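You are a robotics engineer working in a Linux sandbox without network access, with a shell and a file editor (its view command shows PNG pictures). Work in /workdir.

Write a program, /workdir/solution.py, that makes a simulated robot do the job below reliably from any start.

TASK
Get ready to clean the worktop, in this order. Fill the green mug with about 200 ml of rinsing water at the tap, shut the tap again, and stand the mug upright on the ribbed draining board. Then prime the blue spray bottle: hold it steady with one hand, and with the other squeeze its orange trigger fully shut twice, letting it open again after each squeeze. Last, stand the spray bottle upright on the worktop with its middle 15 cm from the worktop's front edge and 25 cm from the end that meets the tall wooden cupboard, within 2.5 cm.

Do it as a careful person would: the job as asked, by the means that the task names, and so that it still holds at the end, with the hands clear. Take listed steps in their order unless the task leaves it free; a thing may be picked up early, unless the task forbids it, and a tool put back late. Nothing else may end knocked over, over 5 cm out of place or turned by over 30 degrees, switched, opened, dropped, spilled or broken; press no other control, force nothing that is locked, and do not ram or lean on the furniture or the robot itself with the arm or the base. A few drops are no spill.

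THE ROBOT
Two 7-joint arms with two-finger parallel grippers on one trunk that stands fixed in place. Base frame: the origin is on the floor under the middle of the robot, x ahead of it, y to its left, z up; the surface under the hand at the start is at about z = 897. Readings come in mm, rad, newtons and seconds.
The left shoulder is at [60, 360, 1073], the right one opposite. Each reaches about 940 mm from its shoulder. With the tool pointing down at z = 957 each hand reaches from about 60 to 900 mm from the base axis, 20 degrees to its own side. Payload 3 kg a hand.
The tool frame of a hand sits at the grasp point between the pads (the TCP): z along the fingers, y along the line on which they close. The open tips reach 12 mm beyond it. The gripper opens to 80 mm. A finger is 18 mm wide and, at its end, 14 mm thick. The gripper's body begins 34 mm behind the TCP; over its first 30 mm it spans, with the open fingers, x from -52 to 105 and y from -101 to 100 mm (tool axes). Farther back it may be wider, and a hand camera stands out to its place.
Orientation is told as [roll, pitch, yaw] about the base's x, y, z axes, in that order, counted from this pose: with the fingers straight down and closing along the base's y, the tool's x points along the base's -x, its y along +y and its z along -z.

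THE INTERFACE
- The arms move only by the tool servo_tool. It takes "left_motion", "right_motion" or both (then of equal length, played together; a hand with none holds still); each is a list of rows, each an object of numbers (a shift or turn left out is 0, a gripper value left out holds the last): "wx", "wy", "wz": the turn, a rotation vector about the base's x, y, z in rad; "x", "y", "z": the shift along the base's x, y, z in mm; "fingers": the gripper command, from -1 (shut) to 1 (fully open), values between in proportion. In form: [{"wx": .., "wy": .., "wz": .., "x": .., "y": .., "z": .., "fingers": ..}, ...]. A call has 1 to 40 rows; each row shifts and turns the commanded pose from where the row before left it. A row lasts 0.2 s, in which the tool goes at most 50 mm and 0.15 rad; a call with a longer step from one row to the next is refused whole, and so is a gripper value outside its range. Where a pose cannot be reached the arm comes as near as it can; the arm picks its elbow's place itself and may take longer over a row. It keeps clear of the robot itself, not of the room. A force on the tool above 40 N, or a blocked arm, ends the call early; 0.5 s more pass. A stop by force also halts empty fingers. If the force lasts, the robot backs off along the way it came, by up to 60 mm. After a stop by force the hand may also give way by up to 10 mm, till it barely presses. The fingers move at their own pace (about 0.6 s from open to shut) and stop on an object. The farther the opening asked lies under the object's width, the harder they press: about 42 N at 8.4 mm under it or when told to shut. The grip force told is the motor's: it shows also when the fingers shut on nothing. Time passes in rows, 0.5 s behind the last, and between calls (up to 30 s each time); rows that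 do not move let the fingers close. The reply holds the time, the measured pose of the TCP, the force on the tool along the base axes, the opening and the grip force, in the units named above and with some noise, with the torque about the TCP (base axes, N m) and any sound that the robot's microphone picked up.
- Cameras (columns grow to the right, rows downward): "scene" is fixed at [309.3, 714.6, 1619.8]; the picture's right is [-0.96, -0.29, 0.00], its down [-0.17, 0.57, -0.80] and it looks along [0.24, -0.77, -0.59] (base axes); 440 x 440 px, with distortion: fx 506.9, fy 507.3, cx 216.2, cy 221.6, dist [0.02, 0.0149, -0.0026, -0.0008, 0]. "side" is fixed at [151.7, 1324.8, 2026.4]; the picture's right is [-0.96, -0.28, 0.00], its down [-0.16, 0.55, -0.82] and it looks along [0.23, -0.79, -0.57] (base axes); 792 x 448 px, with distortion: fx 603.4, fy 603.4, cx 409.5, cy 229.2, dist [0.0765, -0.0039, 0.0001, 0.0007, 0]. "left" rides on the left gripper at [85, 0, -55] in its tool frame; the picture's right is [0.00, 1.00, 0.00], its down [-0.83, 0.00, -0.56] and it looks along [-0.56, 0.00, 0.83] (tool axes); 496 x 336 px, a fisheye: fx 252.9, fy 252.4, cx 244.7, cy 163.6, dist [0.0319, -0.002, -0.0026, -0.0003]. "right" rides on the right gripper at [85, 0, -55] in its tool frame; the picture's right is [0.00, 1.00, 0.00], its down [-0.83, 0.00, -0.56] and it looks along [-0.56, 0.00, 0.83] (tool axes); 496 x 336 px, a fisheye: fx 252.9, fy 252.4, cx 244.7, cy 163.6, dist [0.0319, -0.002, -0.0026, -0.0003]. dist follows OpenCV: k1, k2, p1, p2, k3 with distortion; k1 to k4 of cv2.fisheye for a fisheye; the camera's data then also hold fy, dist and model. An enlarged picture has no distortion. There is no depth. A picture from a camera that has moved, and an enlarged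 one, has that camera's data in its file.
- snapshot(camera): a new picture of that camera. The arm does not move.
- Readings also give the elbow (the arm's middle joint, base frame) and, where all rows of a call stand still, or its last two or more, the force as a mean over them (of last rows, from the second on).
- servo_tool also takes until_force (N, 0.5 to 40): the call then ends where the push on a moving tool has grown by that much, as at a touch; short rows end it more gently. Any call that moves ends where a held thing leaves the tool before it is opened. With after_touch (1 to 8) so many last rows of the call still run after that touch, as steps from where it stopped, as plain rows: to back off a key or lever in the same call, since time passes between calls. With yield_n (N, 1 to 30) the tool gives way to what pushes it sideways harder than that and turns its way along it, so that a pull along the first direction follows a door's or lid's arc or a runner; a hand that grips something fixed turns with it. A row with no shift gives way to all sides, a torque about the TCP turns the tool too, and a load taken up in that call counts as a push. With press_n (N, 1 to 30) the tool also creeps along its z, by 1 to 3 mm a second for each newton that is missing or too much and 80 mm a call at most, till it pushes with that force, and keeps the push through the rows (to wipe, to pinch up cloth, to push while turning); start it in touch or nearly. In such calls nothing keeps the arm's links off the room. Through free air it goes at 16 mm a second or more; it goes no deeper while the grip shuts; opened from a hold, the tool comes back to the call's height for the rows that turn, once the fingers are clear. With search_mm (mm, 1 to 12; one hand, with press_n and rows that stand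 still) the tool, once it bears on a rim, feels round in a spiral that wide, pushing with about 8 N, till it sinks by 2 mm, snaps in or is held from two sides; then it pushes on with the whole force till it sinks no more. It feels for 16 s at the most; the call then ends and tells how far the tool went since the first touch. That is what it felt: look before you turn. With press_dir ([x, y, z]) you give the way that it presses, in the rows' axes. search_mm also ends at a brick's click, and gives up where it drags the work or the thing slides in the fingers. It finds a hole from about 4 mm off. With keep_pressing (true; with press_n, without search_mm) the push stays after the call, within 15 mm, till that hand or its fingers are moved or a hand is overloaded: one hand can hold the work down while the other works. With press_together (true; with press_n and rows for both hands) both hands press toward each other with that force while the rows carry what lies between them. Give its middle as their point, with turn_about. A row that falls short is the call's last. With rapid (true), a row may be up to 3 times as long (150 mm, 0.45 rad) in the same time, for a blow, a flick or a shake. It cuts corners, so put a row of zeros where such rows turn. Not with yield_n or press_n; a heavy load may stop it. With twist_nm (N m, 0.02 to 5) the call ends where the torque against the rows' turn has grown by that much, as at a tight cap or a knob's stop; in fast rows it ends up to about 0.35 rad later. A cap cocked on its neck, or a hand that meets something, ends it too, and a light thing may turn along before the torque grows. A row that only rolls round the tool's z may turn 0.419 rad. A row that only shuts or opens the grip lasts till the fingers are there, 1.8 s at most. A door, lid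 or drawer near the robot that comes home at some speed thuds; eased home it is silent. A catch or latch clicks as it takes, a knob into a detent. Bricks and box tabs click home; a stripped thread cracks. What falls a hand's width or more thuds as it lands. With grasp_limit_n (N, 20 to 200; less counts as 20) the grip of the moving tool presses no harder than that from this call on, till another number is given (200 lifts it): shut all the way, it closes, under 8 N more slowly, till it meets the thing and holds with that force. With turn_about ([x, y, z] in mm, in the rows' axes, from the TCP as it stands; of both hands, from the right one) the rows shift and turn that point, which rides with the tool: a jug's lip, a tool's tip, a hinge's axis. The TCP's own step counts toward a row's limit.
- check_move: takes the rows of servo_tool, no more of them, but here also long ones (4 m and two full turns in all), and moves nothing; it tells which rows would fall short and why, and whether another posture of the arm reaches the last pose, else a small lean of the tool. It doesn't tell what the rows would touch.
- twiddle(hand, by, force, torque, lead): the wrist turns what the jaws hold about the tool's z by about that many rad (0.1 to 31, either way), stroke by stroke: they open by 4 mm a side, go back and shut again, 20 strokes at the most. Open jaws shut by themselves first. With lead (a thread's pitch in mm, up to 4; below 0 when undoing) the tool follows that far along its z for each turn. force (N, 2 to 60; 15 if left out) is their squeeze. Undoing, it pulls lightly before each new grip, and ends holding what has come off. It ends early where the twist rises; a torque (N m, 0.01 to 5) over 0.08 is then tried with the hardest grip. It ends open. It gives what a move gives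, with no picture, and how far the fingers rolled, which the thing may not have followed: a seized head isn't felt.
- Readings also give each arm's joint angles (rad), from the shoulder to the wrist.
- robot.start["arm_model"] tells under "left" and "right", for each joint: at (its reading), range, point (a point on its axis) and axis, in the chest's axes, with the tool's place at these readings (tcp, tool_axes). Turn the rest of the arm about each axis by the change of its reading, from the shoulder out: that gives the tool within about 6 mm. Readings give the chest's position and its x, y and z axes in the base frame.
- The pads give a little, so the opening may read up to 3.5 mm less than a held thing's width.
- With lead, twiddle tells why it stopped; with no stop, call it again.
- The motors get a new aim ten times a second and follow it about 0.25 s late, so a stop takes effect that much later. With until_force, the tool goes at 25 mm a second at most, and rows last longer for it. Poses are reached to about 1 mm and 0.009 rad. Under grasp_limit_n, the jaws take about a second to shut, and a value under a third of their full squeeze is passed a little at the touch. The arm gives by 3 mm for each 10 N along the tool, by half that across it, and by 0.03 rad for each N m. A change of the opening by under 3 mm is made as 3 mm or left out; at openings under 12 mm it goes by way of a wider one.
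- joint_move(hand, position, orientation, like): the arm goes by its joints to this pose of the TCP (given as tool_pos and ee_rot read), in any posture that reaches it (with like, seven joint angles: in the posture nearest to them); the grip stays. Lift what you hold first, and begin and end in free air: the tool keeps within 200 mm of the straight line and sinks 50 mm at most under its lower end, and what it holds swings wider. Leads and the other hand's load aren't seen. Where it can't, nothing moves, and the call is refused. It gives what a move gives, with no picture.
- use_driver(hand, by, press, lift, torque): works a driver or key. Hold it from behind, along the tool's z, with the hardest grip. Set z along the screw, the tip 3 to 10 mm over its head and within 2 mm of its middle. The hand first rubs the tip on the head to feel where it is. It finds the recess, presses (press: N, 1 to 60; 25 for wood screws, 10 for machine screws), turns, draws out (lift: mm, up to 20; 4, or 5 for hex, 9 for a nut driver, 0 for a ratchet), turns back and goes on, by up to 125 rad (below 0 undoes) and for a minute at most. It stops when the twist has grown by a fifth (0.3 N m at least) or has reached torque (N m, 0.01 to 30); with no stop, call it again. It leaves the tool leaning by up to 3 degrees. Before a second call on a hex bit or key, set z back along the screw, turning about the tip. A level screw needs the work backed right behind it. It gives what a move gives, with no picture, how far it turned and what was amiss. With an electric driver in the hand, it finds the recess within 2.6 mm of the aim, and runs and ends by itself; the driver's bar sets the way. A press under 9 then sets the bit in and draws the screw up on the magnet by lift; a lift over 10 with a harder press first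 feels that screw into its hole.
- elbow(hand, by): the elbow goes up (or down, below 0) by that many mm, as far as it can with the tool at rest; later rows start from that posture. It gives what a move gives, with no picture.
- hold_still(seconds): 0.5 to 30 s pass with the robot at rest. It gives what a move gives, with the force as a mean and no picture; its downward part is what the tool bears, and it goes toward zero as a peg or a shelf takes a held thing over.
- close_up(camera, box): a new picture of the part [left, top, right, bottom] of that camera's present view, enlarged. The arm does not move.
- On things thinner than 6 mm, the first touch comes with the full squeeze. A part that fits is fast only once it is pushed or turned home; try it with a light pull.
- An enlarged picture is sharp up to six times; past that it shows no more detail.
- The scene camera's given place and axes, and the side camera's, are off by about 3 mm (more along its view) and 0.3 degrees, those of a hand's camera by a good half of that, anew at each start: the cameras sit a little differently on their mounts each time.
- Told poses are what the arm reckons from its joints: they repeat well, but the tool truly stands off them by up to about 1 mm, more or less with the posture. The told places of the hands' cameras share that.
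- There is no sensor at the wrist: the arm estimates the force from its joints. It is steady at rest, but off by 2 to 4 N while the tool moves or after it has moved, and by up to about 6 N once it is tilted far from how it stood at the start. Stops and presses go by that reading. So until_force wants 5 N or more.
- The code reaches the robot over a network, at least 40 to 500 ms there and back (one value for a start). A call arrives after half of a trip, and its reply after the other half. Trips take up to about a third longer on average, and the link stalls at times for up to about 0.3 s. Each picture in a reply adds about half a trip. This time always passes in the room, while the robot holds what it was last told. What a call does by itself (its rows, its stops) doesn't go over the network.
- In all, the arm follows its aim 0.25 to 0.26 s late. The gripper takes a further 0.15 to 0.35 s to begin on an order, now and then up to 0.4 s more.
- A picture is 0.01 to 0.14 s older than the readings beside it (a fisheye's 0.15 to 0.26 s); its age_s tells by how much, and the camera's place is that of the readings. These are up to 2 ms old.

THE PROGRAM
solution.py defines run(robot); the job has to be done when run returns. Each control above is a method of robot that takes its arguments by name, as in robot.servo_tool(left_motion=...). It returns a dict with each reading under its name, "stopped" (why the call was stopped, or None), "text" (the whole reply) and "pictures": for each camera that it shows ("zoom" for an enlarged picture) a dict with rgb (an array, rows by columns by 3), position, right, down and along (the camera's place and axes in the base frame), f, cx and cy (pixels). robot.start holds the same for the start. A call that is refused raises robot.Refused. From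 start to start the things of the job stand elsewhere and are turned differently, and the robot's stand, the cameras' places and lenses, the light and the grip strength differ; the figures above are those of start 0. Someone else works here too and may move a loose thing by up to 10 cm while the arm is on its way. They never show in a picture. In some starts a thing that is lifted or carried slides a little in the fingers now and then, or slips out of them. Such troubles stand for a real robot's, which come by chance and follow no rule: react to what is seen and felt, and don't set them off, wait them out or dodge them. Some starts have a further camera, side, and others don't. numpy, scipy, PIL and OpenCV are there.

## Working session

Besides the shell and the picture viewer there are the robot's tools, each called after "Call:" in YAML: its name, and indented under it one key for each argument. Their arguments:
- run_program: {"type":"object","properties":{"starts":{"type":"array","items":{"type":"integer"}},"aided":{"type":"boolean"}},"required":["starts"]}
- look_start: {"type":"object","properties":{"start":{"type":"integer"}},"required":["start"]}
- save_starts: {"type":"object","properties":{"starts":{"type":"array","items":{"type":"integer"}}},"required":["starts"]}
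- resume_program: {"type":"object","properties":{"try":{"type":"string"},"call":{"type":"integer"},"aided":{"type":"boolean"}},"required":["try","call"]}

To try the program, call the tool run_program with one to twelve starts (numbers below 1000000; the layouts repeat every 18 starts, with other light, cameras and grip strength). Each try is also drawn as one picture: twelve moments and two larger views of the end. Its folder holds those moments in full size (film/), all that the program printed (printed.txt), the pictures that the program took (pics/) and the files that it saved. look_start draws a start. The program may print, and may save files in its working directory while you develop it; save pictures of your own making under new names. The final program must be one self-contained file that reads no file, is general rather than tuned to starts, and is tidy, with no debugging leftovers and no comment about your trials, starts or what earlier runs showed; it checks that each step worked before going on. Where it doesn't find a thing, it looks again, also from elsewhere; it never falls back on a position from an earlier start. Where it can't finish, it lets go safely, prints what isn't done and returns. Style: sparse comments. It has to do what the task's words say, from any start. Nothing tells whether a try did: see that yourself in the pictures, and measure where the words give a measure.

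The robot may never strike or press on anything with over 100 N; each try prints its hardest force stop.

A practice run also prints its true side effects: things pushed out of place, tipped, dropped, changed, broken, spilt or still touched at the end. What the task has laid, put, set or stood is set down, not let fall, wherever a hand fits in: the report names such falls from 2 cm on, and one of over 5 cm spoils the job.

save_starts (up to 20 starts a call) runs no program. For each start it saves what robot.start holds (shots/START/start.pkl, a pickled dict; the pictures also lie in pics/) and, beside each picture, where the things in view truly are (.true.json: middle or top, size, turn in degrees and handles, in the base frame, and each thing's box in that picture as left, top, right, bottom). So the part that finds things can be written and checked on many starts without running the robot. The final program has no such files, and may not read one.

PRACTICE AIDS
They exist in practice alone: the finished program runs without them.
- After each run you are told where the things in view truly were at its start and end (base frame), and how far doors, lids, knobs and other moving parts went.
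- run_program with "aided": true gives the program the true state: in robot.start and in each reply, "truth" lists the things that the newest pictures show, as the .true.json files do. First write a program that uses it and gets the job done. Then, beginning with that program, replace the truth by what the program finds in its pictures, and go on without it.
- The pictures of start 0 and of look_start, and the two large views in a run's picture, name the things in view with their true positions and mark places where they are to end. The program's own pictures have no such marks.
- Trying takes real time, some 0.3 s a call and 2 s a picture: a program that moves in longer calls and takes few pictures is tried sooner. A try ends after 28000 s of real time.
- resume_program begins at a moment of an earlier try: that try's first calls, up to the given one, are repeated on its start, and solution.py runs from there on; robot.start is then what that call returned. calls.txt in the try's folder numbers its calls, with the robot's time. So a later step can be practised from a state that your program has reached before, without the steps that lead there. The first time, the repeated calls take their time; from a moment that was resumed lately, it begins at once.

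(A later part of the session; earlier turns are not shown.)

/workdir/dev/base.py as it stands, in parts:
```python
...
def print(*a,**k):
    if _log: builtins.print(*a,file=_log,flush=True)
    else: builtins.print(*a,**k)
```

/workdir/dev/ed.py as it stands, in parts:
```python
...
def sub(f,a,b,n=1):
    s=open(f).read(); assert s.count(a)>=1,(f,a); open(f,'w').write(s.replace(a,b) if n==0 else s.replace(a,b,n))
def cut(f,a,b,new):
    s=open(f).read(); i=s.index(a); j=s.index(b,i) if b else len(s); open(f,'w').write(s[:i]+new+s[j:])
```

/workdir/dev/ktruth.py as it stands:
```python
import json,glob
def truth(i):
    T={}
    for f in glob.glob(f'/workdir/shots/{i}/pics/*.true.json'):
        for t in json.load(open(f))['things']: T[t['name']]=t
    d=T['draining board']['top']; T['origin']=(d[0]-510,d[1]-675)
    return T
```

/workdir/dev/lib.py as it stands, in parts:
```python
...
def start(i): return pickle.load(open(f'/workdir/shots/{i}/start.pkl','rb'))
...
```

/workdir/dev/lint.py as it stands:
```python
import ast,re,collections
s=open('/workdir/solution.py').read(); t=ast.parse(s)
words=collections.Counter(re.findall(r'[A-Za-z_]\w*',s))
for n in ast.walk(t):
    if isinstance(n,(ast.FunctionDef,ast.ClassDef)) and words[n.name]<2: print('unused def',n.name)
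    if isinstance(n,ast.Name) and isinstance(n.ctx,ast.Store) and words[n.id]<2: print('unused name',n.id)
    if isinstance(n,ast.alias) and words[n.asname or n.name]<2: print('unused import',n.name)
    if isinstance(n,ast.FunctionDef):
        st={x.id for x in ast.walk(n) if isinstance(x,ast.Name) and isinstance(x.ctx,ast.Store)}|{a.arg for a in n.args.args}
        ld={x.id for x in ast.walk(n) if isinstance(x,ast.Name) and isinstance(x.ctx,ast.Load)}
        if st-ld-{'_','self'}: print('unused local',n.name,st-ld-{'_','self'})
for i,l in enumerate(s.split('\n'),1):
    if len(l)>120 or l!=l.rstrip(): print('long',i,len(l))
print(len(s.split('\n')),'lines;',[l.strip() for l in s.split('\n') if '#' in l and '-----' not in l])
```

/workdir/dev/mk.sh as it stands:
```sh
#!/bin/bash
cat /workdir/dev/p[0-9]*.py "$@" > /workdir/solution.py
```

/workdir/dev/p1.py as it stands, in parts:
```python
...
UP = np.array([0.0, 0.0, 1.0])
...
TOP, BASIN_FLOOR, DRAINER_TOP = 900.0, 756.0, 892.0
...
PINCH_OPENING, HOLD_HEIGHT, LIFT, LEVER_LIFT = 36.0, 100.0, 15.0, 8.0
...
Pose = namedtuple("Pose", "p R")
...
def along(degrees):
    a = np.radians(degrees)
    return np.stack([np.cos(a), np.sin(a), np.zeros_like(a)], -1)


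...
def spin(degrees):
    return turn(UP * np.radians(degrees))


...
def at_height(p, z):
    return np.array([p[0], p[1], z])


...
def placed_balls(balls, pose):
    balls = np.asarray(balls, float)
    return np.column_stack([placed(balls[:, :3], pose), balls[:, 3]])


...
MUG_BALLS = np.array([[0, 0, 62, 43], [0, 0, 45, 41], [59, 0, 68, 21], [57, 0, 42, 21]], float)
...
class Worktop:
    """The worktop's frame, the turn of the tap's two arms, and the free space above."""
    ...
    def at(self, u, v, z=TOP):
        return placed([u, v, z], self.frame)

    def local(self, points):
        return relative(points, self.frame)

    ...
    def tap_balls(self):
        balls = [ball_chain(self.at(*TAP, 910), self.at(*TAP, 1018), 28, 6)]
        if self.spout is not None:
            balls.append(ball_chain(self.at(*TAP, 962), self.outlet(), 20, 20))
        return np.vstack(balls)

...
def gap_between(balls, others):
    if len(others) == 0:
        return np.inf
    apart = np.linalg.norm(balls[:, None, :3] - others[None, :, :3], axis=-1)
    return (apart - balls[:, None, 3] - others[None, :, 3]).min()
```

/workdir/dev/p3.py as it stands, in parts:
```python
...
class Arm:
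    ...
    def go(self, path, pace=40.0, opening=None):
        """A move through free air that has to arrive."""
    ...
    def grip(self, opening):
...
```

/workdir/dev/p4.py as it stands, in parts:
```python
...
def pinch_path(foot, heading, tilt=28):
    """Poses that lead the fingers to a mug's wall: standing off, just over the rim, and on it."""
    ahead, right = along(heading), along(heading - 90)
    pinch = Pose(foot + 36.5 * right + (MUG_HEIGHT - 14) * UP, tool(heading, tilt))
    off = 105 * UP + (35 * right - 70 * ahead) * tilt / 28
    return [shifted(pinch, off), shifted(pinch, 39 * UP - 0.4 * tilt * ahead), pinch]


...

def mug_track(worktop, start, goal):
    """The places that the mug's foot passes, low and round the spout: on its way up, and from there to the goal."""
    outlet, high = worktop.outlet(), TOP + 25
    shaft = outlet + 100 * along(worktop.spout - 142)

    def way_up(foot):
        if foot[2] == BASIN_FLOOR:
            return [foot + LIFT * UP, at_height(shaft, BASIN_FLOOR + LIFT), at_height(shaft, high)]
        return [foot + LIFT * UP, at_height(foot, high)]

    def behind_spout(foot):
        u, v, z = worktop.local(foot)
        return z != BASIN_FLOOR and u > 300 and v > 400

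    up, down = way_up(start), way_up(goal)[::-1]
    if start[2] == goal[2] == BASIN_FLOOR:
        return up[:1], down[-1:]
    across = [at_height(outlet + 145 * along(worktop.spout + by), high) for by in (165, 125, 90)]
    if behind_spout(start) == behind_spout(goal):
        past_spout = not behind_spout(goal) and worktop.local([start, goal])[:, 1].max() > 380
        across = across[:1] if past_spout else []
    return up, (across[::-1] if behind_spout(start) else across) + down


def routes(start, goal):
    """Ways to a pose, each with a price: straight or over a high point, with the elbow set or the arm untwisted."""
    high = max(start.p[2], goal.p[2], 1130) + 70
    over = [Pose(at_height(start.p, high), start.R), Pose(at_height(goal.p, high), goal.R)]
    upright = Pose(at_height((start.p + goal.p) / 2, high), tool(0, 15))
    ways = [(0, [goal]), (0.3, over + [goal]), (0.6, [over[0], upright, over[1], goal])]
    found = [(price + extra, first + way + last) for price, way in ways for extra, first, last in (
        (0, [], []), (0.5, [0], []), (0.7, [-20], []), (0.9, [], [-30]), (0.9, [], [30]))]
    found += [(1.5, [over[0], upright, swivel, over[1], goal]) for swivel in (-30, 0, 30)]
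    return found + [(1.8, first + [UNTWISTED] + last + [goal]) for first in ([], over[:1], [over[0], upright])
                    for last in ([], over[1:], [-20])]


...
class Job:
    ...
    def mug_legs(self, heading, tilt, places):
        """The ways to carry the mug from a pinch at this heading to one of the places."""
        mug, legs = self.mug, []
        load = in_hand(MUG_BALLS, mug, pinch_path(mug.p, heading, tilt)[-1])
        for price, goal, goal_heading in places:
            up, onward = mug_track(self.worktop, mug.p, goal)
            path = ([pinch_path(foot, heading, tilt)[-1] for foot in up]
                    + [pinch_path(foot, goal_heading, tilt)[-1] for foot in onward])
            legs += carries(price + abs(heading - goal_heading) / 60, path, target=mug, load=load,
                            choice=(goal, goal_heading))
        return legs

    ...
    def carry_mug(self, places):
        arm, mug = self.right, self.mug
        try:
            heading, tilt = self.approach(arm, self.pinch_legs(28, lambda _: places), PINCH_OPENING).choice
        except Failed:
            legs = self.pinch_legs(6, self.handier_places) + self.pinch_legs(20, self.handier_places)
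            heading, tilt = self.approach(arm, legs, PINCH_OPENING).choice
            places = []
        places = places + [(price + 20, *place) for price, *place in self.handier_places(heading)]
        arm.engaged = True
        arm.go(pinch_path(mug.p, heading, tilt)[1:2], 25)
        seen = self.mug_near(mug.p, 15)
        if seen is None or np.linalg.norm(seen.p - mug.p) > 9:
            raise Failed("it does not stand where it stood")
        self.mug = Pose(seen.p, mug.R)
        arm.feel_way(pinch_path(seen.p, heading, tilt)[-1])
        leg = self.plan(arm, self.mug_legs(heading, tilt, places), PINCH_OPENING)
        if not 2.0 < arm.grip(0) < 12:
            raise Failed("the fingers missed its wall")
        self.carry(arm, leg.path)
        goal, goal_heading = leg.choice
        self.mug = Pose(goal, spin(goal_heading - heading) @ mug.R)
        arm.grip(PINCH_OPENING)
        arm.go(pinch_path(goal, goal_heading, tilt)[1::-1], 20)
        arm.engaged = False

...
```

View /workdir/runs/014_start49/film.png

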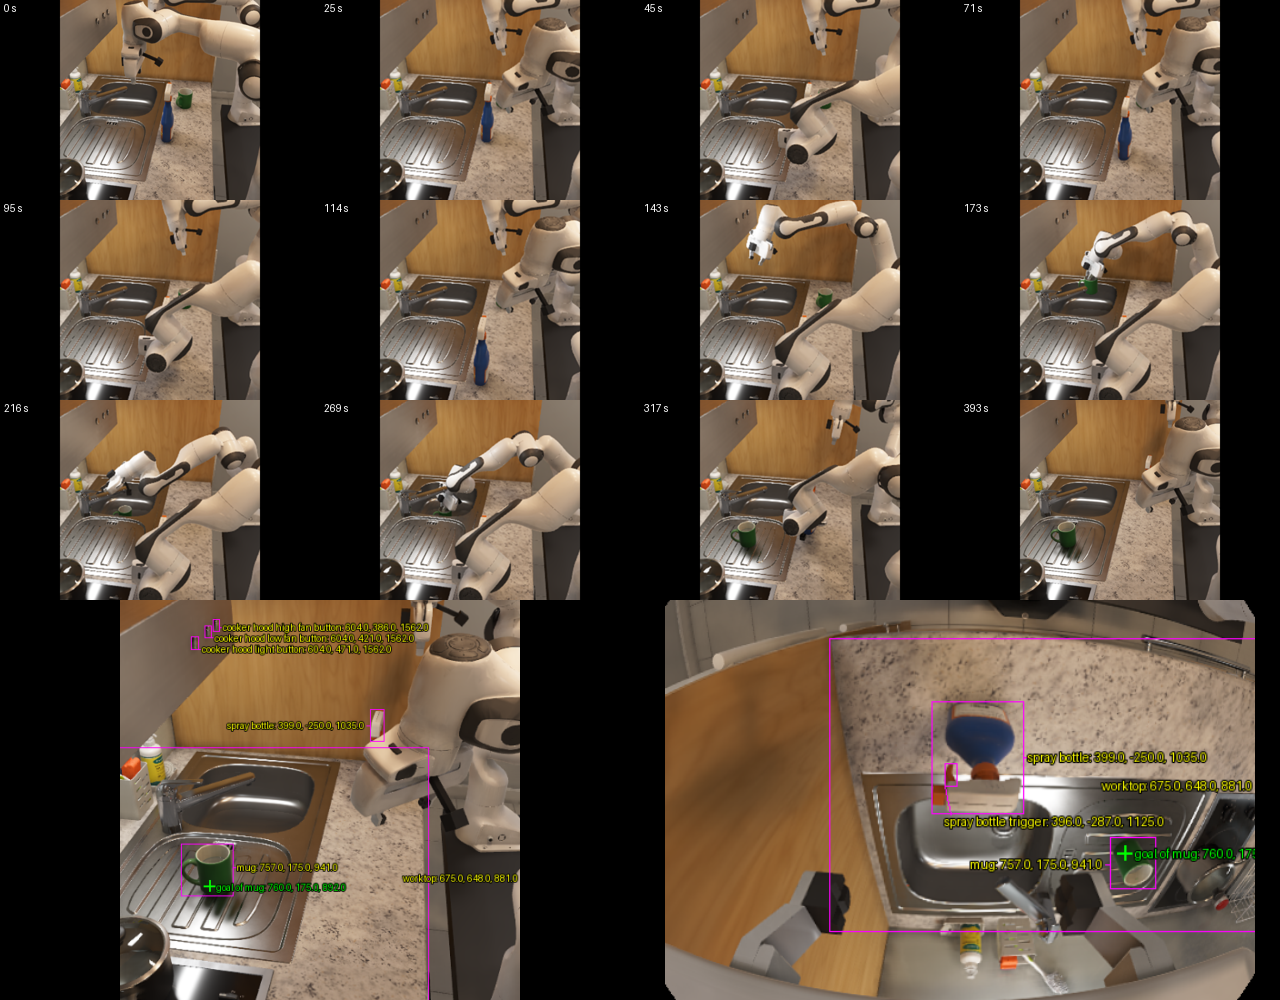

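```bash
cd /workdir; cp solution.py dev/final_014.py; ls runs/014_start49 runs/014_start49/film; head -c 6000 runs/014_start49/calls.txt; cat dev/fake.py; cat dev/many.py
```

```text
runs/014_start49:
calls.txt
film
film.png
pics
printed.txt
solution.py

runs/014_start49/film:
00_0s.png
01_25s.png
02_45s.png
03_71s.png
04_95s.png
05_114s.png
06_143s.png
07_173s.png
08_216s.png
09_269s.png
10_317s.png
11_393s.png
1 3.8 s servo_tool
2 8.3 s servo_tool
3 9.7 s hold_still
4 10.2 s snapshot
5 14.2 s servo_tool
6 15.7 s hold_still
7 16.2 s snapshot
8 16.9 s close_up
9 19.3 s servo_tool
10 20.8 s hold_still
11 21.3 s close_up
12 23.2 s servo_tool
13 24.7 s hold_still
14 25.2 s snapshot
15 27.9 s servo_tool
16 29.3 s hold_still
17 29.8 s close_up
18 36.8 s servo_tool
19 38.8 s joint_move
20 45.4 s servo_tool
21 46.9 s hold_still
22 47.4 s close_up
23 49.7 s servo_tool
24 51.3 s hold_still
25 51.8 s close_up
26 56.0 s servo_tool
27 58.2 s servo_tool
28 62.5 s servo_tool
29 64.3 s servo_tool
30 67.5 s servo_tool
31 70.6 s servo_tool
32 72.0 s hold_still
33 72.6 s snapshot
34 74.6 s servo_tool
35 76.1 s hold_still
36 76.7 s close_up
37 81.9 s servo_tool
38 83.4 s hold_still
39 83.9 s close_up
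40 86.2 s servo_tool
41 87.7 s hold_still
42 88.2 s close_up
43 92.4 s servo_tool
44 94.5 s servo_tool
45 98.8 s servo_tool
46 101.0 s servo_tool
47 102.7 s servo_tool
48 104.5 s servo_tool
49 106.1 s servo_tool
50 107.3 s servo_tool
51 110.5 s servo_tool
52 113.8 s servo_tool
53 115.3 s hold_still
54 115.8 s snapshot
55 118.0 s servo_tool
56 119.5 s hold_still
57 120.0 s close_up
58 125.1 s servo_tool
59 126.6 s hold_still
60 127.1 s close_up
61 129.4 s servo_tool
62 130.9 s hold_still
63 131.4 s close_up
64 135.6 s servo_tool
65 137.8 s servo_tool
66 141.0 s servo_tool
67 142.5 s hold_still
68 143.0 s close_up
69 145.4 s servo_tool
70 146.9 s hold_still
71 147.4 s close_up
72 151.1 s servo_tool
73 152.6 s hold_still
74 153.1 s close_up
75 157.2 s servo_tool
76 159.4 s servo_tool
77 160.9 s hold_still
78 161.4 s close_up
79 164.4 s servo_tool
80 166.1 s servo_tool
81 172.9 s servo_tool
82 177.9 s servo_tool
83 179.7 s servo_tool
84 183.0 s servo_tool
85 185.3 s servo_tool
86 187.0 s servo_tool
87 190.2 s servo_tool
88 192.6 s servo_tool
89 194.0 s hold_still
90 194.6 s close_up
91 197.4 s servo_tool
92 201.1 s servo_tool
93 203.2 s servo_tool
94 204.6 s servo_tool
95 211.2 s servo_tool
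96 213.3 s servo_tool
97 215.5 s servo_tool
98 218.2 s servo_tool
99 219.6 s hold_still
100 220.1 s close_up
101 223.0 s servo_tool
102 226.7 s servo_tool
103 228.9 s servo_tool
104 230.3 s servo_tool
105 232.7 s servo_tool
106 234.8 s servo_tool
107 237.0 s servo_tool
108 239.6 s servo_tool
109 241.1 s hold_still
110 241.6 s close_up
111 248.9 s hold_still
112 250.5 s servo_tool
113 252.0 s hold_still
114 252.5 s close_up
115 254.4 s servo_tool
116 255.9 s hold_still
117 256.4 s close_up
118 259.3 s servo_tool
119 261.5 s servo_tool
120 263.0 s hold_still
121 263.5 s close_up
122 266.7 s servo_tool
123 268.6 s servo_tool
124 276.2 s servo_tool
125 284.9 s servo_tool
126 286.7 s servo_tool
127 289.9 s servo_tool
128 292.4 s servo_tool
129 294.2 s servo_tool
130 297.6 s servo_tool
131 300.2 s servo_tool
132 301.8 s hold_still
133 302.3 s close_up
134 306.2 s servo_tool
135 312.3 s servo_tool
136 314.1 s servo_tool
137 317.2 s servo_tool
138 319.0 s servo_tool
139 320.6 s servo_tool
140 321.8 s servo_tool
141 324.0 s servo_tool
142 330.6 s servo_tool
143 332.1 s hold_still
144 332.6 s close_up
145 337.7 s servo_tool
146 339.1 s servo_tool
147 342.2 s servo_tool
148 343.4 s servo_tool
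149 345.0 s hold_still
150 347.1 s servo_tool
151 349.1 s hold_still
152 350.7 s servo_tool
153 352.5 s servo_tool
154 353.9 s servo_tool
155 355.4 s hold_still
156 357.3 s servo_tool
157 359.3 s hold_still
158 364.9 s servo_tool
159 368.5 s servo_tool
160 374.2 s servo_tool
161 376.0 s servo_tool
162 378.1 s servo_tool
163 380.1 s servo_tool
164 382.1 s servo_tool
165 383.4 s servo_tool
166 386.7 s servo_tool
167 388.2 s hold_still
168 388.7 s close_up
169 393.2 s servo_tool
import sys; sys.path.insert(0,'/workdir/dev')
import lib; from lib import *
G=lib.__dict__
class Fake:
    Refused=KeyboardInterrupt
    def __init__(s,i,seed=None,verbose=False):
        s.start=start(i); T=truth(i); D=np.array(eval(os.environ.get('SHIFT','0,0'))+(0,)); s.W=Worktop(*(T['origin']+D[:2]),0); s.W.spout,s.W.lever=36.9,5.0; s.verbose=verbose
        m=T['mug']; s.mug=Pose(at_height(np.array(m['centre'])-19*along(m['yaw']),900),spin(m['yaw']))
        s.bottle=Pose(at_height(np.array(T['spray bottle']['centre'])+[0,3.5,0],900),spin(-90))
        s.mug,s.bottle=shifted(s.mug,D),shifted(s.bottle,D)
        if seed:
            r=np.random.default_rng(seed*100+i)
            while True:
                mu=Pose(s.mug.p+r.uniform(0,100)*along(r.uniform(0,360)),spin(r.uniform(0,360)))
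                bo=Pose(s.bottle.p+r.uniform(0,100)*along(r.uniform(0,360)),spin(-90+r.uniform(-10,10)))
                if 45<s.W.local(mu.p)[0]<285 and 40<s.W.local(bo.p)[0]<290 and gap_between(placed_balls(MUG_BALLS,mu),placed_balls(BOTTLE_BALLS,bo))>10: break
            s.mug,s.bottle=mu,bo
        ch=Pose(np.array(s.start['chest position']),np.array(s.start['chest axes']).T)
        s.K={h:Kinematics(s.start['arm_model'][h],ch) for h in('left','right')}
        s.q={h:np.array(s.start[h+'_joint angles']) for h in s.K}; s.aim={h:tp(s.start,h) for h in s.K}
        s.w={h:80. for h in s.K}; s.g={h:0 for h in s.K}; s.held={}; s.water=0; s.t=0; s.worst={}; s.stage=''; s.n=0; s.trace=[]
    def reply(s,stopped=None):
        o={'stopped':stopped,'clock':s.t,'text':''}; s.n+=1
        for h in s.K:
            p=s.K[h].forward(s.q[h])[0]
            o.update({h+'_tool_pos':p.p,h+'_ee_rot':Rotation.from_matrix(p.R@TOOL_DOWN).as_euler('xyz'),h+'_joint angles':s.q[h],h+'_gripper_width':s.w[h],h+'_gripper_force':s.g[h],h+'_contact_force':[0,0,12 if s.aim[h].p[2]<1046 else 0]})
        return o
    def note(s,h):
        B=s.K[h].balls(s.q[h],s.w[h]); o='left' if h=='right' else 'right'; q=s.q[h]
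        d={'furn':(s.W.distance(B[:,:3])-B[:,3]).min(),'tap':gap_between(B,s.W.tap_balls()),'arm':gap_between(B,s.K[o].balls(s.q[o],s.w[o])),'room':100*s.K[h].room(q).min(),'q4':100*q[3],'mast':gap_between(B,MAST_BALLS)}
        if h=='right' and 'sq' not in s.stage: d['bot']=gap_between(B,placed_balls(BOTTLE_BALLS,s.bottle))
        if h=='left': d['mug']=gap_between(B,placed_balls(MUG_BALLS,s.mug))
        if s.held.get(h,[0])[0]=='mug': d['load']=gap_between(placed_balls(MUG_BALLS,s.mug),s.W.tap_balls())
        for k,v in d.items():
            if v<s.worst.get(k,(1e9,))[0]: s.worst[k]=(v,h[0]+':'+s.stage)
    def hold_still(s,seconds): s.t+=seconds; return s.reply()
    def joint_move(s,hand,position,orientation,like): s.q[hand]=np.array(like); s.aim[hand]=Pose(np.array(position),Rotation.from_euler('xyz',orientation).as_matrix()@TOOL_DOWN); s.t+=2; s.note(hand); return s.reply()
    def servo_tool(s,left_motion=None,right_motion=None,until_force=None,**k):
        h='left' if left_motion else 'right'; rows=left_motion or right_motion; assert len(rows)<=40; s.t+=0.5
        for r in rows:
            d=np.array([r.get(a,0) for a in 'xyz']); w=np.array([r.get('w'+a,0) for a in 'xyz']); assert np.linalg.norm(d)<=50 and np.linalg.norm(w)<=0.15
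            s.aim[h]=a=Pose(s.aim[h].p+d,turn(w)@s.aim[h].R); s.t+=0.2
            if h=='right' and s.w[h]==19 and a.p[2]<lever_pose(s.W,0,52).p[2]: a=Pose(at_height(a.p,lever_pose(s.W,0,52).p[2]),a.R)
            q=s.K[h].solve(s.q[h],a)
            if q is not None and s.K[h].room(q).min()>0: s.q[h]=q
            if 'fingers' in r:
                want=(r['fingers']+1)*40; width,name=0,None
                if h=='left' and np.linalg.norm(a.p-s.bottle.p-100*UP)<40: width,name=55,'bottle'
                if h=='right':
                    if np.linalg.norm(a.p-s.mug.p-81*UP)<45: width,name=6,'mug'
                    elif np.linalg.norm(a.p-lever_pose(s.W,0,52).p)<25: width=19
                    elif np.linalg.norm(a.p-s.bottle.p-209*UP)<30: width=52
                s.w[h]=max(want,width); s.g[h]=42 if want<width-3 else 0; s.held.pop(h,None)
                if name and want<width: o=getattr(s,name); s.held[h]=(name,relative(o.p,a),a.R.T@o.R)
            if h=='right' and s.w[h]==19 and a.p[2]>lever_pose(s.W,4,52).p[2]: s.water+=26*0.2
            s.note(h)
            if h in s.held:
                n,p,R=s.held[h]; o=Pose(placed(p,a),a.R@R); setattr(s,n,o)
                if until_force and o.p[2]<=s.W.floor_under(o.p)+0.01:
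                    setattr(s,n,Pose(at_height(o.p,s.W.floor_under(o.p)),o.R)); s.aim[h]=a=shifted(a,(s.W.floor_under(o.p)-o.p[2])*UP); s.q[h]=s.K[h].solve(s.q[h],a); return s.reply('touch')
        if h=='right' and s.w[h]==19 and s.aim[h].p[2]>lever_pose(s.W,4,52).p[2]: s.water+=26*0.7
        if s.verbose: print('   ',s.stage,h[0],s.aim[h].p,s.q[h],round(s.K[h].swivel(s.q[h])))
        return s.reply()
def explain(J,F,arm,legs,opening):
    from collections import Counter
    print(F.stage,arm.side,'q',arm.joints,'p',arm.aim.p,'mug',F.mug.p,round(heading_of(F.mug.R[:,0])),'bot',F.bottle.p,round(heading_of(F.bottle.R[:,0])),'W',F.W.frame.p); C=Counter()
    def go(q,leg,d):
        P=[q]
        for k,g in enumerate(leg.path):
            p=arm.model.follow(P[-1],[g])
            if p is None:
                x=P[-1]; a=arm.model.forward(x)[0]; r='?'
                for t in np.linspace(0,1,40):
                    x=arm.model.solve(x,between(a,g,t))
                    if x is None: r='reach'; break
                    if arm.model.room(x).min()<0.04: r=f'j{arm.model.room(x).argmin()+1}'; break
                    if x[3]<.62: r='stretch'; break
                C[(d,leg.choice if d==0 and np.ndim(leg.choice)==0 and leg.choice is None else None,r,k-len(leg.path))]+=1; return
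            P+=p[1:]
        if J.cost(arm,P,leg,opening)==np.inf:
            ob=J.obstacles(arm,leg.target); best=(1e9,)
            for x in P:
                B=arm.model.balls(x,opening); f=F.W.distance(B[:,:3])-B[:,3]; D=np.linalg.norm(B[:,None,:3]-ob[None,:,:3],axis=-1)-B[:,None,3]-ob[None,:,3]
                i,j=np.unravel_index(D.argmin(),D.shape)
                best=min(best,(f.min(),f'furn b{f.argmin()} at {(B[f.argmin(),:3]/100).round()}'),(D.min(),f'b{i} vs {(ob[j,:3]/100).round()}'))
            C[(d,best[1] if best[0]<4 else 'load')]+=1; return
        for n in leg.then: go(P[-1],n,d+1)
    for l in legs: go(arm.joints,l,0)
    for k,v in C.most_common(9): print('   ',v,k)
def dry(i,seed=None,verbose=False):
    F=Fake(i,seed,verbose)
    class V:
        def channels(s): return np.zeros((3,1))
    Arm.look=lambda self,*a: V()
    G['find_worktop']=lambda v: Worktop(*F.W.frame.p[:2],0)
    G['swing_of']=lambda v,w,o,h: 36.9 if o is SPOUT_OUTLINE else 5.0
    G['greenness']=lambda v: np.zeros(1); G['bottle_colours']=lambda v:(0,0)
    G['spot_of']=lambda v,c,w,h,fl: (F.mug if len(fl)>1 else F.bottle).p
    G['fit_mug']=lambda v,n,r: F.mug if np.linalg.norm((F.mug.p-n)[:2])<r*1.3 else None; G['fit_bottle']=lambda *a,**k: F.bottle; G['water_in']=lambda *a: F.water
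    class BM:
        def __init__(s,*a,**k): pass
        def improve(s,*a): return F.bottle
        def accepted(s,p,**a): return p
    G['BottleMatch']=BM; G['trigger_travel']=lambda *a: 0 if F.w['right']>60 else 20
    J=G['Job'](F); notes=[]
    for n in "find_tap find_mug find_bottle carry_mug run_tap take_bottle carry_bottle squeeze_twice place_bottle let_go".split():
        def mk(n,fn):
            def g(*a,**k):
                old=F.stage; F.stage=n[:2]+n.split('_')[1][:3]
                try: return fn(*a,**k)
                finally: F.stage=old
            return g
        setattr(J,n,mk(n,getattr(J,n)))
    pl=J.plan; pc=[0]
    def pl2(*a,**k):
        t0=time.time()
        try: o=pl(*a,**k)
        except Failed:
            if os.environ.get('WHY'): explain(J,F,*a); sys.exit()
            raise
        finally: pc[0]=max(pc[0],time.time()-t0)
        if o.choice is not None and F.stage=='camug': notes.append(round(o.choice[0]) if np.ndim(o.choice[0])==0 else f'>{o.choice[1]:.0f}')
        if F.stage=='camug' and np.ndim(o.choice[0])==0 and o.choice[1]!=28: notes.append('HANDY')
        if any(np.ndim(p)==1 for p in o.path if not isinstance(p,Pose)): notes.append('UT:'+F.stage)
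        if o.load is not None: notes.extend(f'{F.stage[2]}sw{p}' for p in o.path if not isinstance(p,Pose))
        return o
    J.plan=pl2; out=[]
    G['print']=lambda *a: out.append(a[0]); G['Job'],J0=(lambda r: J),G['Job']
    t=time.time()
    try: run(F)
    finally: G['Job']=J0; del G['print']
    res=' '.join(o for o in out if not o.startswith('The ')) or 'ok'; notes=' '.join(map(str,notes))+f' |pl{pc[0]:.0f}'
    print(i,seed,res,f't{F.t:.0f} n{F.n} cpu{time.time()-t:.0f}',notes,F.W.local(F.mug.p)[:2].round(),' '.join(f'{k}{v:.0f}({st})' for k,(v,st) in F.worst.items() if v<{'q4':70,'room':15}.get(k,10)),flush=True)
    return F
if __name__=='__main__':
    seed=int(sys.argv[1])
    for i in sys.argv[2:]:
        dry(int(i.rstrip('v')),seed,i.endswith('v'))
import sys,signal; sys.path.insert(0,'/workdir/dev')
import fake; from fake import *
class TO(BaseException): pass
def h(*a): raise TO()
signal.signal(signal.SIGALRM,h)
last=[None]; pl=Job.plan
def p2(s,arm,legs,o): last[0]=s; return pl(s,arm,legs,o)
Job.plan=p2
for seed in range(int(sys.argv[2]),int(sys.argv[3])):
    signal.alarm(int(os.environ.get('TL',70)))
    try: dry(int(sys.argv[1]),seed)
    except TO:
        s=last[0]; print(sys.argv[1],seed,'TIMEOUT mug',s.worktop.local(s.mug.p),round(heading_of(s.mug.R[:,0])),'water',round(s.water),flush=True)
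```

```bash
cd /workdir; export OMP_NUM_THREADS=1; (WHY=1 timeout 300 python dev/fake.py 7 14) 2>&1 | tail -20; cat dev/ed.py; cat dev/lib.py | head -40
```

```text
camug right q [ 1.   0.3 -0.7  1.7  0.2  1.  -0. ] p [ 697.5 -147.6 1078. ] mug [ 800.5 -130.2  756. ] 60 bot [470. 360. 900.] -90 W [ 300. -450.    0.]
    4087 (2, None, 'stretch', -2)
    636 (2, 'load')
    353 (2, None, 'reach', -2)
    116 (2, 'furn b12 at [ 3. -4. 13.]')
    100 (2, 'furn b12 at [ 2. -4. 13.]')
    66 (1, 'furn b43 at [ 7. -1.  9.]')
    51 (0, None, 'stretch', -2)
    41 (0, 'furn b12 at [ 3. -4. 13.]')
    36 (2, 'furn b12 at [ 2. -4. 14.]')
p1,p2a,p2b,p3,p4,h,fk=['/workdir/dev/'+n+'.py' for n in 'p1 p2a p2b p3 p4 h fake'.split()]
def sub(f,a,b,n=1):
    s=open(f).read(); assert s.count(a)>=1,(f,a); open(f,'w').write(s.replace(a,b) if n==0 else s.replace(a,b,n))
def cut(f,a,b,new):
    s=open(f).read(); i=s.index(a); j=s.index(b,i) if b else len(s); open(f,'w').write(s[:i]+new+s[j:])
import sys, glob, json, pickle, time, os
sys.path.insert(0,'/workdir/dev')
import numpy as np, cv2
_src=''.join(open(f).read() for f in sorted(glob.glob('/workdir/dev/p[0-9]*.py')))
exec(compile(_src,'prog','exec'),globals())
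from ktruth import truth
def start(i): return pickle.load(open(f'/workdir/shots/{i}/start.pkl','rb'))
def loadv(path):
    path=path[:-4] if path.endswith('.png') else path
    c=json.load(open(path+'.json')); c['rgb']=cv2.imread(path+'.png')[:,:,::-1].copy(); return View(c)
def bgr(v): return np.ascontiguousarray(v.rgb[:,:,::-1].astype(np.uint8))
def grid_of(ims,cols,out,scale=1):
    h=max(i.shape[0] for i in ims); w=max(i.shape[1] for i in ims); ims=list(ims)
    while len(ims)%cols: ims.append(np.zeros((h,w,3),np.uint8))
    ims=[cv2.copyMakeBorder(i,0,h-i.shape[0],0,w-i.shape[1],0) for i in ims]
    M=np.vstack([np.hstack(ims[r:r+cols]) for r in range(0,len(ims),cols)])
    if scale!=1: M=cv2.resize(M,None,fx=scale,fy=scale,interpolation=cv2.INTER_AREA)
    cv2.imwrite(out,M); print(out,M.shape)
def draw_bottle(v,pose,im=None):
    im=bgr(v) if im is None else im
    for c,p in bottle_parts():
        h=cv2.convexHull((v.project(placed(p,pose))*16).astype(np.int32))
        cv2.polylines(im,[h],True,{'blue':(255,255,0),'any':(255,0,255),'orange':(0,255,255),'white':(0,255,0)}[c],1,cv2.LINE_AA,4)
    return im
def dots(v,P,im,col=(0,0,255)):
    for u in v.project(np.reshape(P,(-1,3))): cv2.circle(im,(int(u[0]*16),int(u[1]*16)),16,col,-1,cv2.LINE_AA,4)
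    return im
np.set_printoptions(precision=1,suppress=True,linewidth=200)
def tp(s,h):
    return Pose(np.array(s[h+'_tool_pos']),Rotation.from_euler('xyz',s[h+'_ee_rot']).as_matrix()@TOOL_DOWN)
def why(arm_model,q,path,W,obst=None,opening=80):
    P=[q]
    for k,g in enumerate(path):
        p=arm_model.follow(P[-1],[g])
        if p is None: return f'unreachable at {k} from q={P[-1]}'
        P+=p[1:]
    out=[]
    f=[(W.distance(B[:,:3])-B[:,3]) for B in (arm_model.balls(x,opening) for x in P)]
    i=int(np.argmin([x.min() for x in f])); s=f'furn {f[i].min():.0f} (step {i}/{len(P)} ball {f[i].argmin()})'
    if obst is not None: s+=f' obst {min(gap_between(arm_model.balls(x,opening),obst) for x in P):.0f}'
```

```bash
cd /workdir; export OMP_NUM_THREADS=1; cat > dev/pl.py <<'EOF'
import sys; sys.path.insert(0,'/workdir/dev')
from lib import *
W=Worktop(300,-450,0); W.spout=36.9; W.lever=5
T=W.tap_balls()
for hd in (20,40,60,80,100,120):
    mug=Pose(np.array([800.5,-130.2,756.]),spin(hd))
    up,on=mug_track(W,mug.p,W.at(494,615,892))
    pts=up+on; out=[]
    for a,b in zip(pts,pts[1:]):
        out.append(round(min(gap_between(placed_balls(MUG_BALLS,Pose(a+(b-a)*t,mug.R)),T) for t in np.linspace(0,1,15))))
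    print(hd,out)
print(W.local(np.array(pts)))
EOF
python dev/pl.py
```

```text
20 [88, 37, 20, 40, 64, 82, 166]
40 [88, 21, 8, 49, 75, 82, 168]
60 [88, 5, 1, 64, 75, 82, 168]
80 [88, 1, 2, 73, 75, 82, 168]
100 [88, 12, 13, 73, 75, 82, 168]
120 [88, 31, 31, 73, 75, 82, 168]
[[500.5 319.8 771. ]
 [475.4 234.2 771. ]
 [475.4 234.2 925. ]
 [366.9 276.6 925. ]
 [363.6 375.8 925. ]
 [414.4 446.7 925. ]
 [494.  615.  925. ]
 [494.  615.  907. ]]
```

```bash
cd /workdir; export OMP_NUM_THREADS=1; cat > /tmp/e.py <<'EOF'
import sys; sys.path.insert(0,'/workdir/dev')
from ed import *
cut(p4,'def mug_track(','def routes(','''def mug_track(worktop, start, goal):
    """The places that the mug's foot passes, low and round the spout: on its way up, and from there to the goal."""
    outlet, high, away = worktop.outlet(), TOP + 25, along(worktop.spout - 142)

    def way_up(mug):
        if mug.p[2] != BASIN_FLOOR:
            return [mug.p + LIFT * UP, at_height(mug.p, high)]
        room_for_handle = 18 * max(-away @ mug.R[:, 0], 0)
        shaft = outlet + (100 + room_for_handle) * away
        return [mug.p + LIFT * UP, at_height(shaft, BASIN_FLOOR + LIFT), at_height(shaft, high)]

    def behind_spout(mug):
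        u, v, z = worktop.local(mug.p)
        return z != BASIN_FLOOR and u > 300 and v > 400

    up, down = way_up(start), way_up(goal)[::-1]
    if start.p[2] == goal.p[2] == BASIN_FLOOR:
        return up[:1], down[-1:]
    across = [at_height(outlet + 145 * along(worktop.spout + by), high) for by in (165, 125, 90)]
    if behind_spout(start) == behind_spout(goal):
        past_spout = not behind_spout(goal) and worktop.local([start.p, goal.p])[:, 1].max() > 380
        across = across[:1] if past_spout else []
    return up, (across[::-1] if behind_spout(start) else across) + down


''')
sub(p4,'''        for price, goal, goal_heading in places:
            up, onward = mug_track(self.worktop, mug.p, goal)
''','''        for price, place, goal_heading in places:
            goal = Pose(place, spin(goal_heading - heading) @ mug.R)
            up, onward = mug_track(self.worktop, mug, goal)
''')
sub(p4,'''        goal, goal_heading = leg.choice
        self.mug = Pose(goal, spin(goal_heading - heading) @ mug.R)
        arm.grip(PINCH_OPENING)
        arm.go(pinch_path(goal, goal_heading, tilt)[1::-1], 20)
''','''        self.mug, goal_heading = leg.choice
        arm.grip(PINCH_OPENING)
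        arm.go(pinch_path(self.mug.p, goal_heading, tilt)[1::-1], 20)
''')
sub(fk,"notes.append(round(o.choice[0]) if np.ndim(o.choice[0])==0 else","notes.append(round(o.choice[0]) if not isinstance(o.choice[0],Pose) else")
sub(fk,"if F.stage=='camug' and np.ndim(o.choice[0])==0 and","if F.stage=='camug' and not isinstance(o.choice[0],Pose) and")
EOF
python /tmp/e.py; dev/mk.sh; python dev/lint.py; (TL=150 timeout 550 python dev/many.py 14 1 22 > /tmp/m14.txt 2>&1 &) ; SHIFT="50,0" TL=150 timeout 550 python dev/many.py 8 0 20; cat /tmp/m14.txt
```

```text
unused def run
1347 lines; ['[[-30, -600, 0], [900, 0, 2400]],       # tall cupboard', '[[350, 815, 1500], [900, 1320, 1630]],  # cooker hood', '[[505, 0, 1465], [900, 2400, 2400]],    # wall cupboards', '[[770, 0, 0], [900, 2400, 1140]],       # things along the wall', '[[320, 900, 0], [900, 1500, 930]],      # hob', '[[420, 870, 0], [900, 1500, 1070]],     # saucepan', 'TAP_FLOW, SHORTEST_RUN = 27.5, 0.85  # ml a second with the lever at LEVER_LIFT; seconds for lifting and shutting it', '# A stretch of a plan: its path, the legs that may follow, the thing it may touch, and the balls that ride in the hand.', "# Points on the sink's front, right and back edges, the cupboard and the front edge; normals face the brighter side.", '# planning', '# looking', '# the mug', "# The foot stands level across a groove or squarely on a rib, but not on a rib's edge.", '# the bottle']
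8 0 ok t197 n96 cpu11 40 >40 40 >40 |pl8 [462. 615.] furn5(r:fitap) q465(r:rutap)
8 1 ok t210 n101 cpu17 UT:fitap -50 >55 40 >40 |pl8 [462. 615.] furn7(r:camug) q465(r:rutap)
8 2 ok t247 n118 cpu13 UT:fitap -65 >40 msw-25 40 >40 |pl6 [462. 615.] q463(r:rutap)
8 3 ok t201 n97 cpu7 115 >40 40 >40 |pl5 [462. 615.] furn6(r:fitap) q464(r:rutap)
8 4 ok t220 n107 cpu13 40 >40 msw-25 40 >40 |pl9 [462. 615.] furn6(r:camug)
8 5 ok t232 n113 cpu9 -5 >40 msw-25 40 >40 |pl6 [462. 615.] furn9(r:camug)
8 6 ok t209 n102 cpu10 -20 >40 40 >40 |pl7 [462. 615.] q465(r:rutap)
8 7 ok t212 n102 cpu7 130 >40 40 >40 |pl5 [462. 615.] 
8 8 ok t197 n96 cpu8 55 >40 40 >40 |pl6 [462. 615.] furn8(r:fitap) q465(r:rutap)
8 9 ok t200 n96 cpu9 85 >40 40 >40 |pl6 [462. 615.] furn5(r:camug) q465(r:rutap)
8 10 ok t210 n103 cpu9 40 >40 40 >40 |pl7 [462. 615.] furn7(r:camug) q464(r:rutap)
8 11 ok t204 n97 cpu11 40 >40 40 >40 |pl7 [462. 615.] furn4(r:fitap) q463(r:rutap)
8 12 ok t200 n96 cpu10 25 >40 25 >25 |pl6 [462. 640.] furn7(r:fitap) q465(r:rutap)
8 13 ok t225 n107 cpu9 85 >40 40 >40 |pl5 [462. 615.] furn7(r:camug)
8 14 ok t215 n105 cpu10 25 >40 40 >40 |pl7 [462. 615.] furn6(r:)
8 15 ok t197 n96 cpu7 40 >40 40 >40 |pl5 [462. 615.] furn6(r:fitap) q465(r:rutap)
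8 16 ok t197 n96 cpu9 40 >40 40 >40 |pl7 [462. 615.] furn7(r:camug) q464(r:rutap)
8 17 ok t204 n98 cpu11 UT:fitap 25 >40 40 >40 |pl8 [462. 615.] furn6(r:camug)
8 18 ok t197 n97 cpu11 40 >25 25 >25 |pl8 [462. 615.] furn6(r:camug) q466(r:rutap)
8 19 ok t206 n100 cpu10 UT:fitap 40 >40 40 >40 |pl7 [462. 615.] furn4(r:)
14 1 ok t200 n96 cpu12 40 >40 25 >25 |pl7 [462. 640.] q466(r:rutap)
14 2 Trouble with the spray bottle: it sits askew in the fingers. t223 n108 cpu14 175 >40 55 >40 |pl6 [462. 615.] furn9(r:fitap) q465(r:rutap)
14 3 ok t205 n99 cpu9 100 >40 40 >40 |pl7 [462. 615.] furn7(r:fitap)
14 4 ok t199 n96 cpu9 100 >40 40 >40 |pl7 [462. 615.] furn8(r:fitap) q463(r:rutap)
14 5 ok t198 n96 cpu9 70 >40 40 >40 |pl6 [462. 615.] furn6(r:fitap) q463(r:rutap)
14 6 ok t199 n97 cpu9 70 >40 40 >40 |pl6 [462. 615.] furn9(r:fitap) q464(r:rutap)
14 7 ok t198 n97 cpu12 40 >40 40 >40 |pl9 [462. 615.] furn6(r:camug) q465(r:rutap)
14 8 ok t196 n96 cpu9 55 >40 40 >40 |pl7 [462. 615.] q465(r:rutap)
14 9 ok t198 n96 cpu10 40 >40 25 >25 |pl8 [462. 640.] furn9(r:camug) q466(r:rutap)
14 10 ok t203 n96 cpu7 130 >40 40 >40 |pl4 [462. 615.] furn8(r:fitap) q464(r:rutap)
14 11 ok t201 n96 cpu9 70 >40 40 >40 |pl6 [462. 615.] furn8(r:fitap) q463(r:rutap)
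14 12 ok t198 n96 cpu9 85 >40 40 >40 |pl7 [462. 615.] furn5(r:fitap) q464(r:rutap)
14 13 ok t199 n96 cpu7 115 >40 40 >40 |pl5 [462. 615.] furn8(r:fitap) q465(r:rutap)
14 14 ok t207 n96 cpu11 100 >40 40 >40 |pl8 [462. 615.] furn9(r:camug) q466(r:rutap)
14 15 ok t203 n96 cpu9 130 >40 55 >40 |pl4 [462. 615.] furn8(r:fitap) q463(r:rutap)
14 16 ok t201 n96 cpu11 70 >40 40 >40 |pl6 [462. 615.] furn7(r:camug) q464(r:rutap)
14 17 ok t197 n96 cpu7 55 >40 40 >40 |pl5 [462. 615.] furn9(r:fitap) q465(r:rutap)
14 18 ok t200 n95 cpu6 70 >40 40 >40 |pl4 [462. 615.] furn10(r:fitap) q464(r:rutap)
14 19 ok t201 n96 cpu9 175 >40 55 >40 |pl4 [462. 615.] furn6(r:fitap) q464(r:rutap)
14 20 Trouble with the spray bottle: it sits askew in the fingers. t230 n109 cpu12 100 >40 40 >40 |pl8 [462. 615.] furn7(r:fitap)
```

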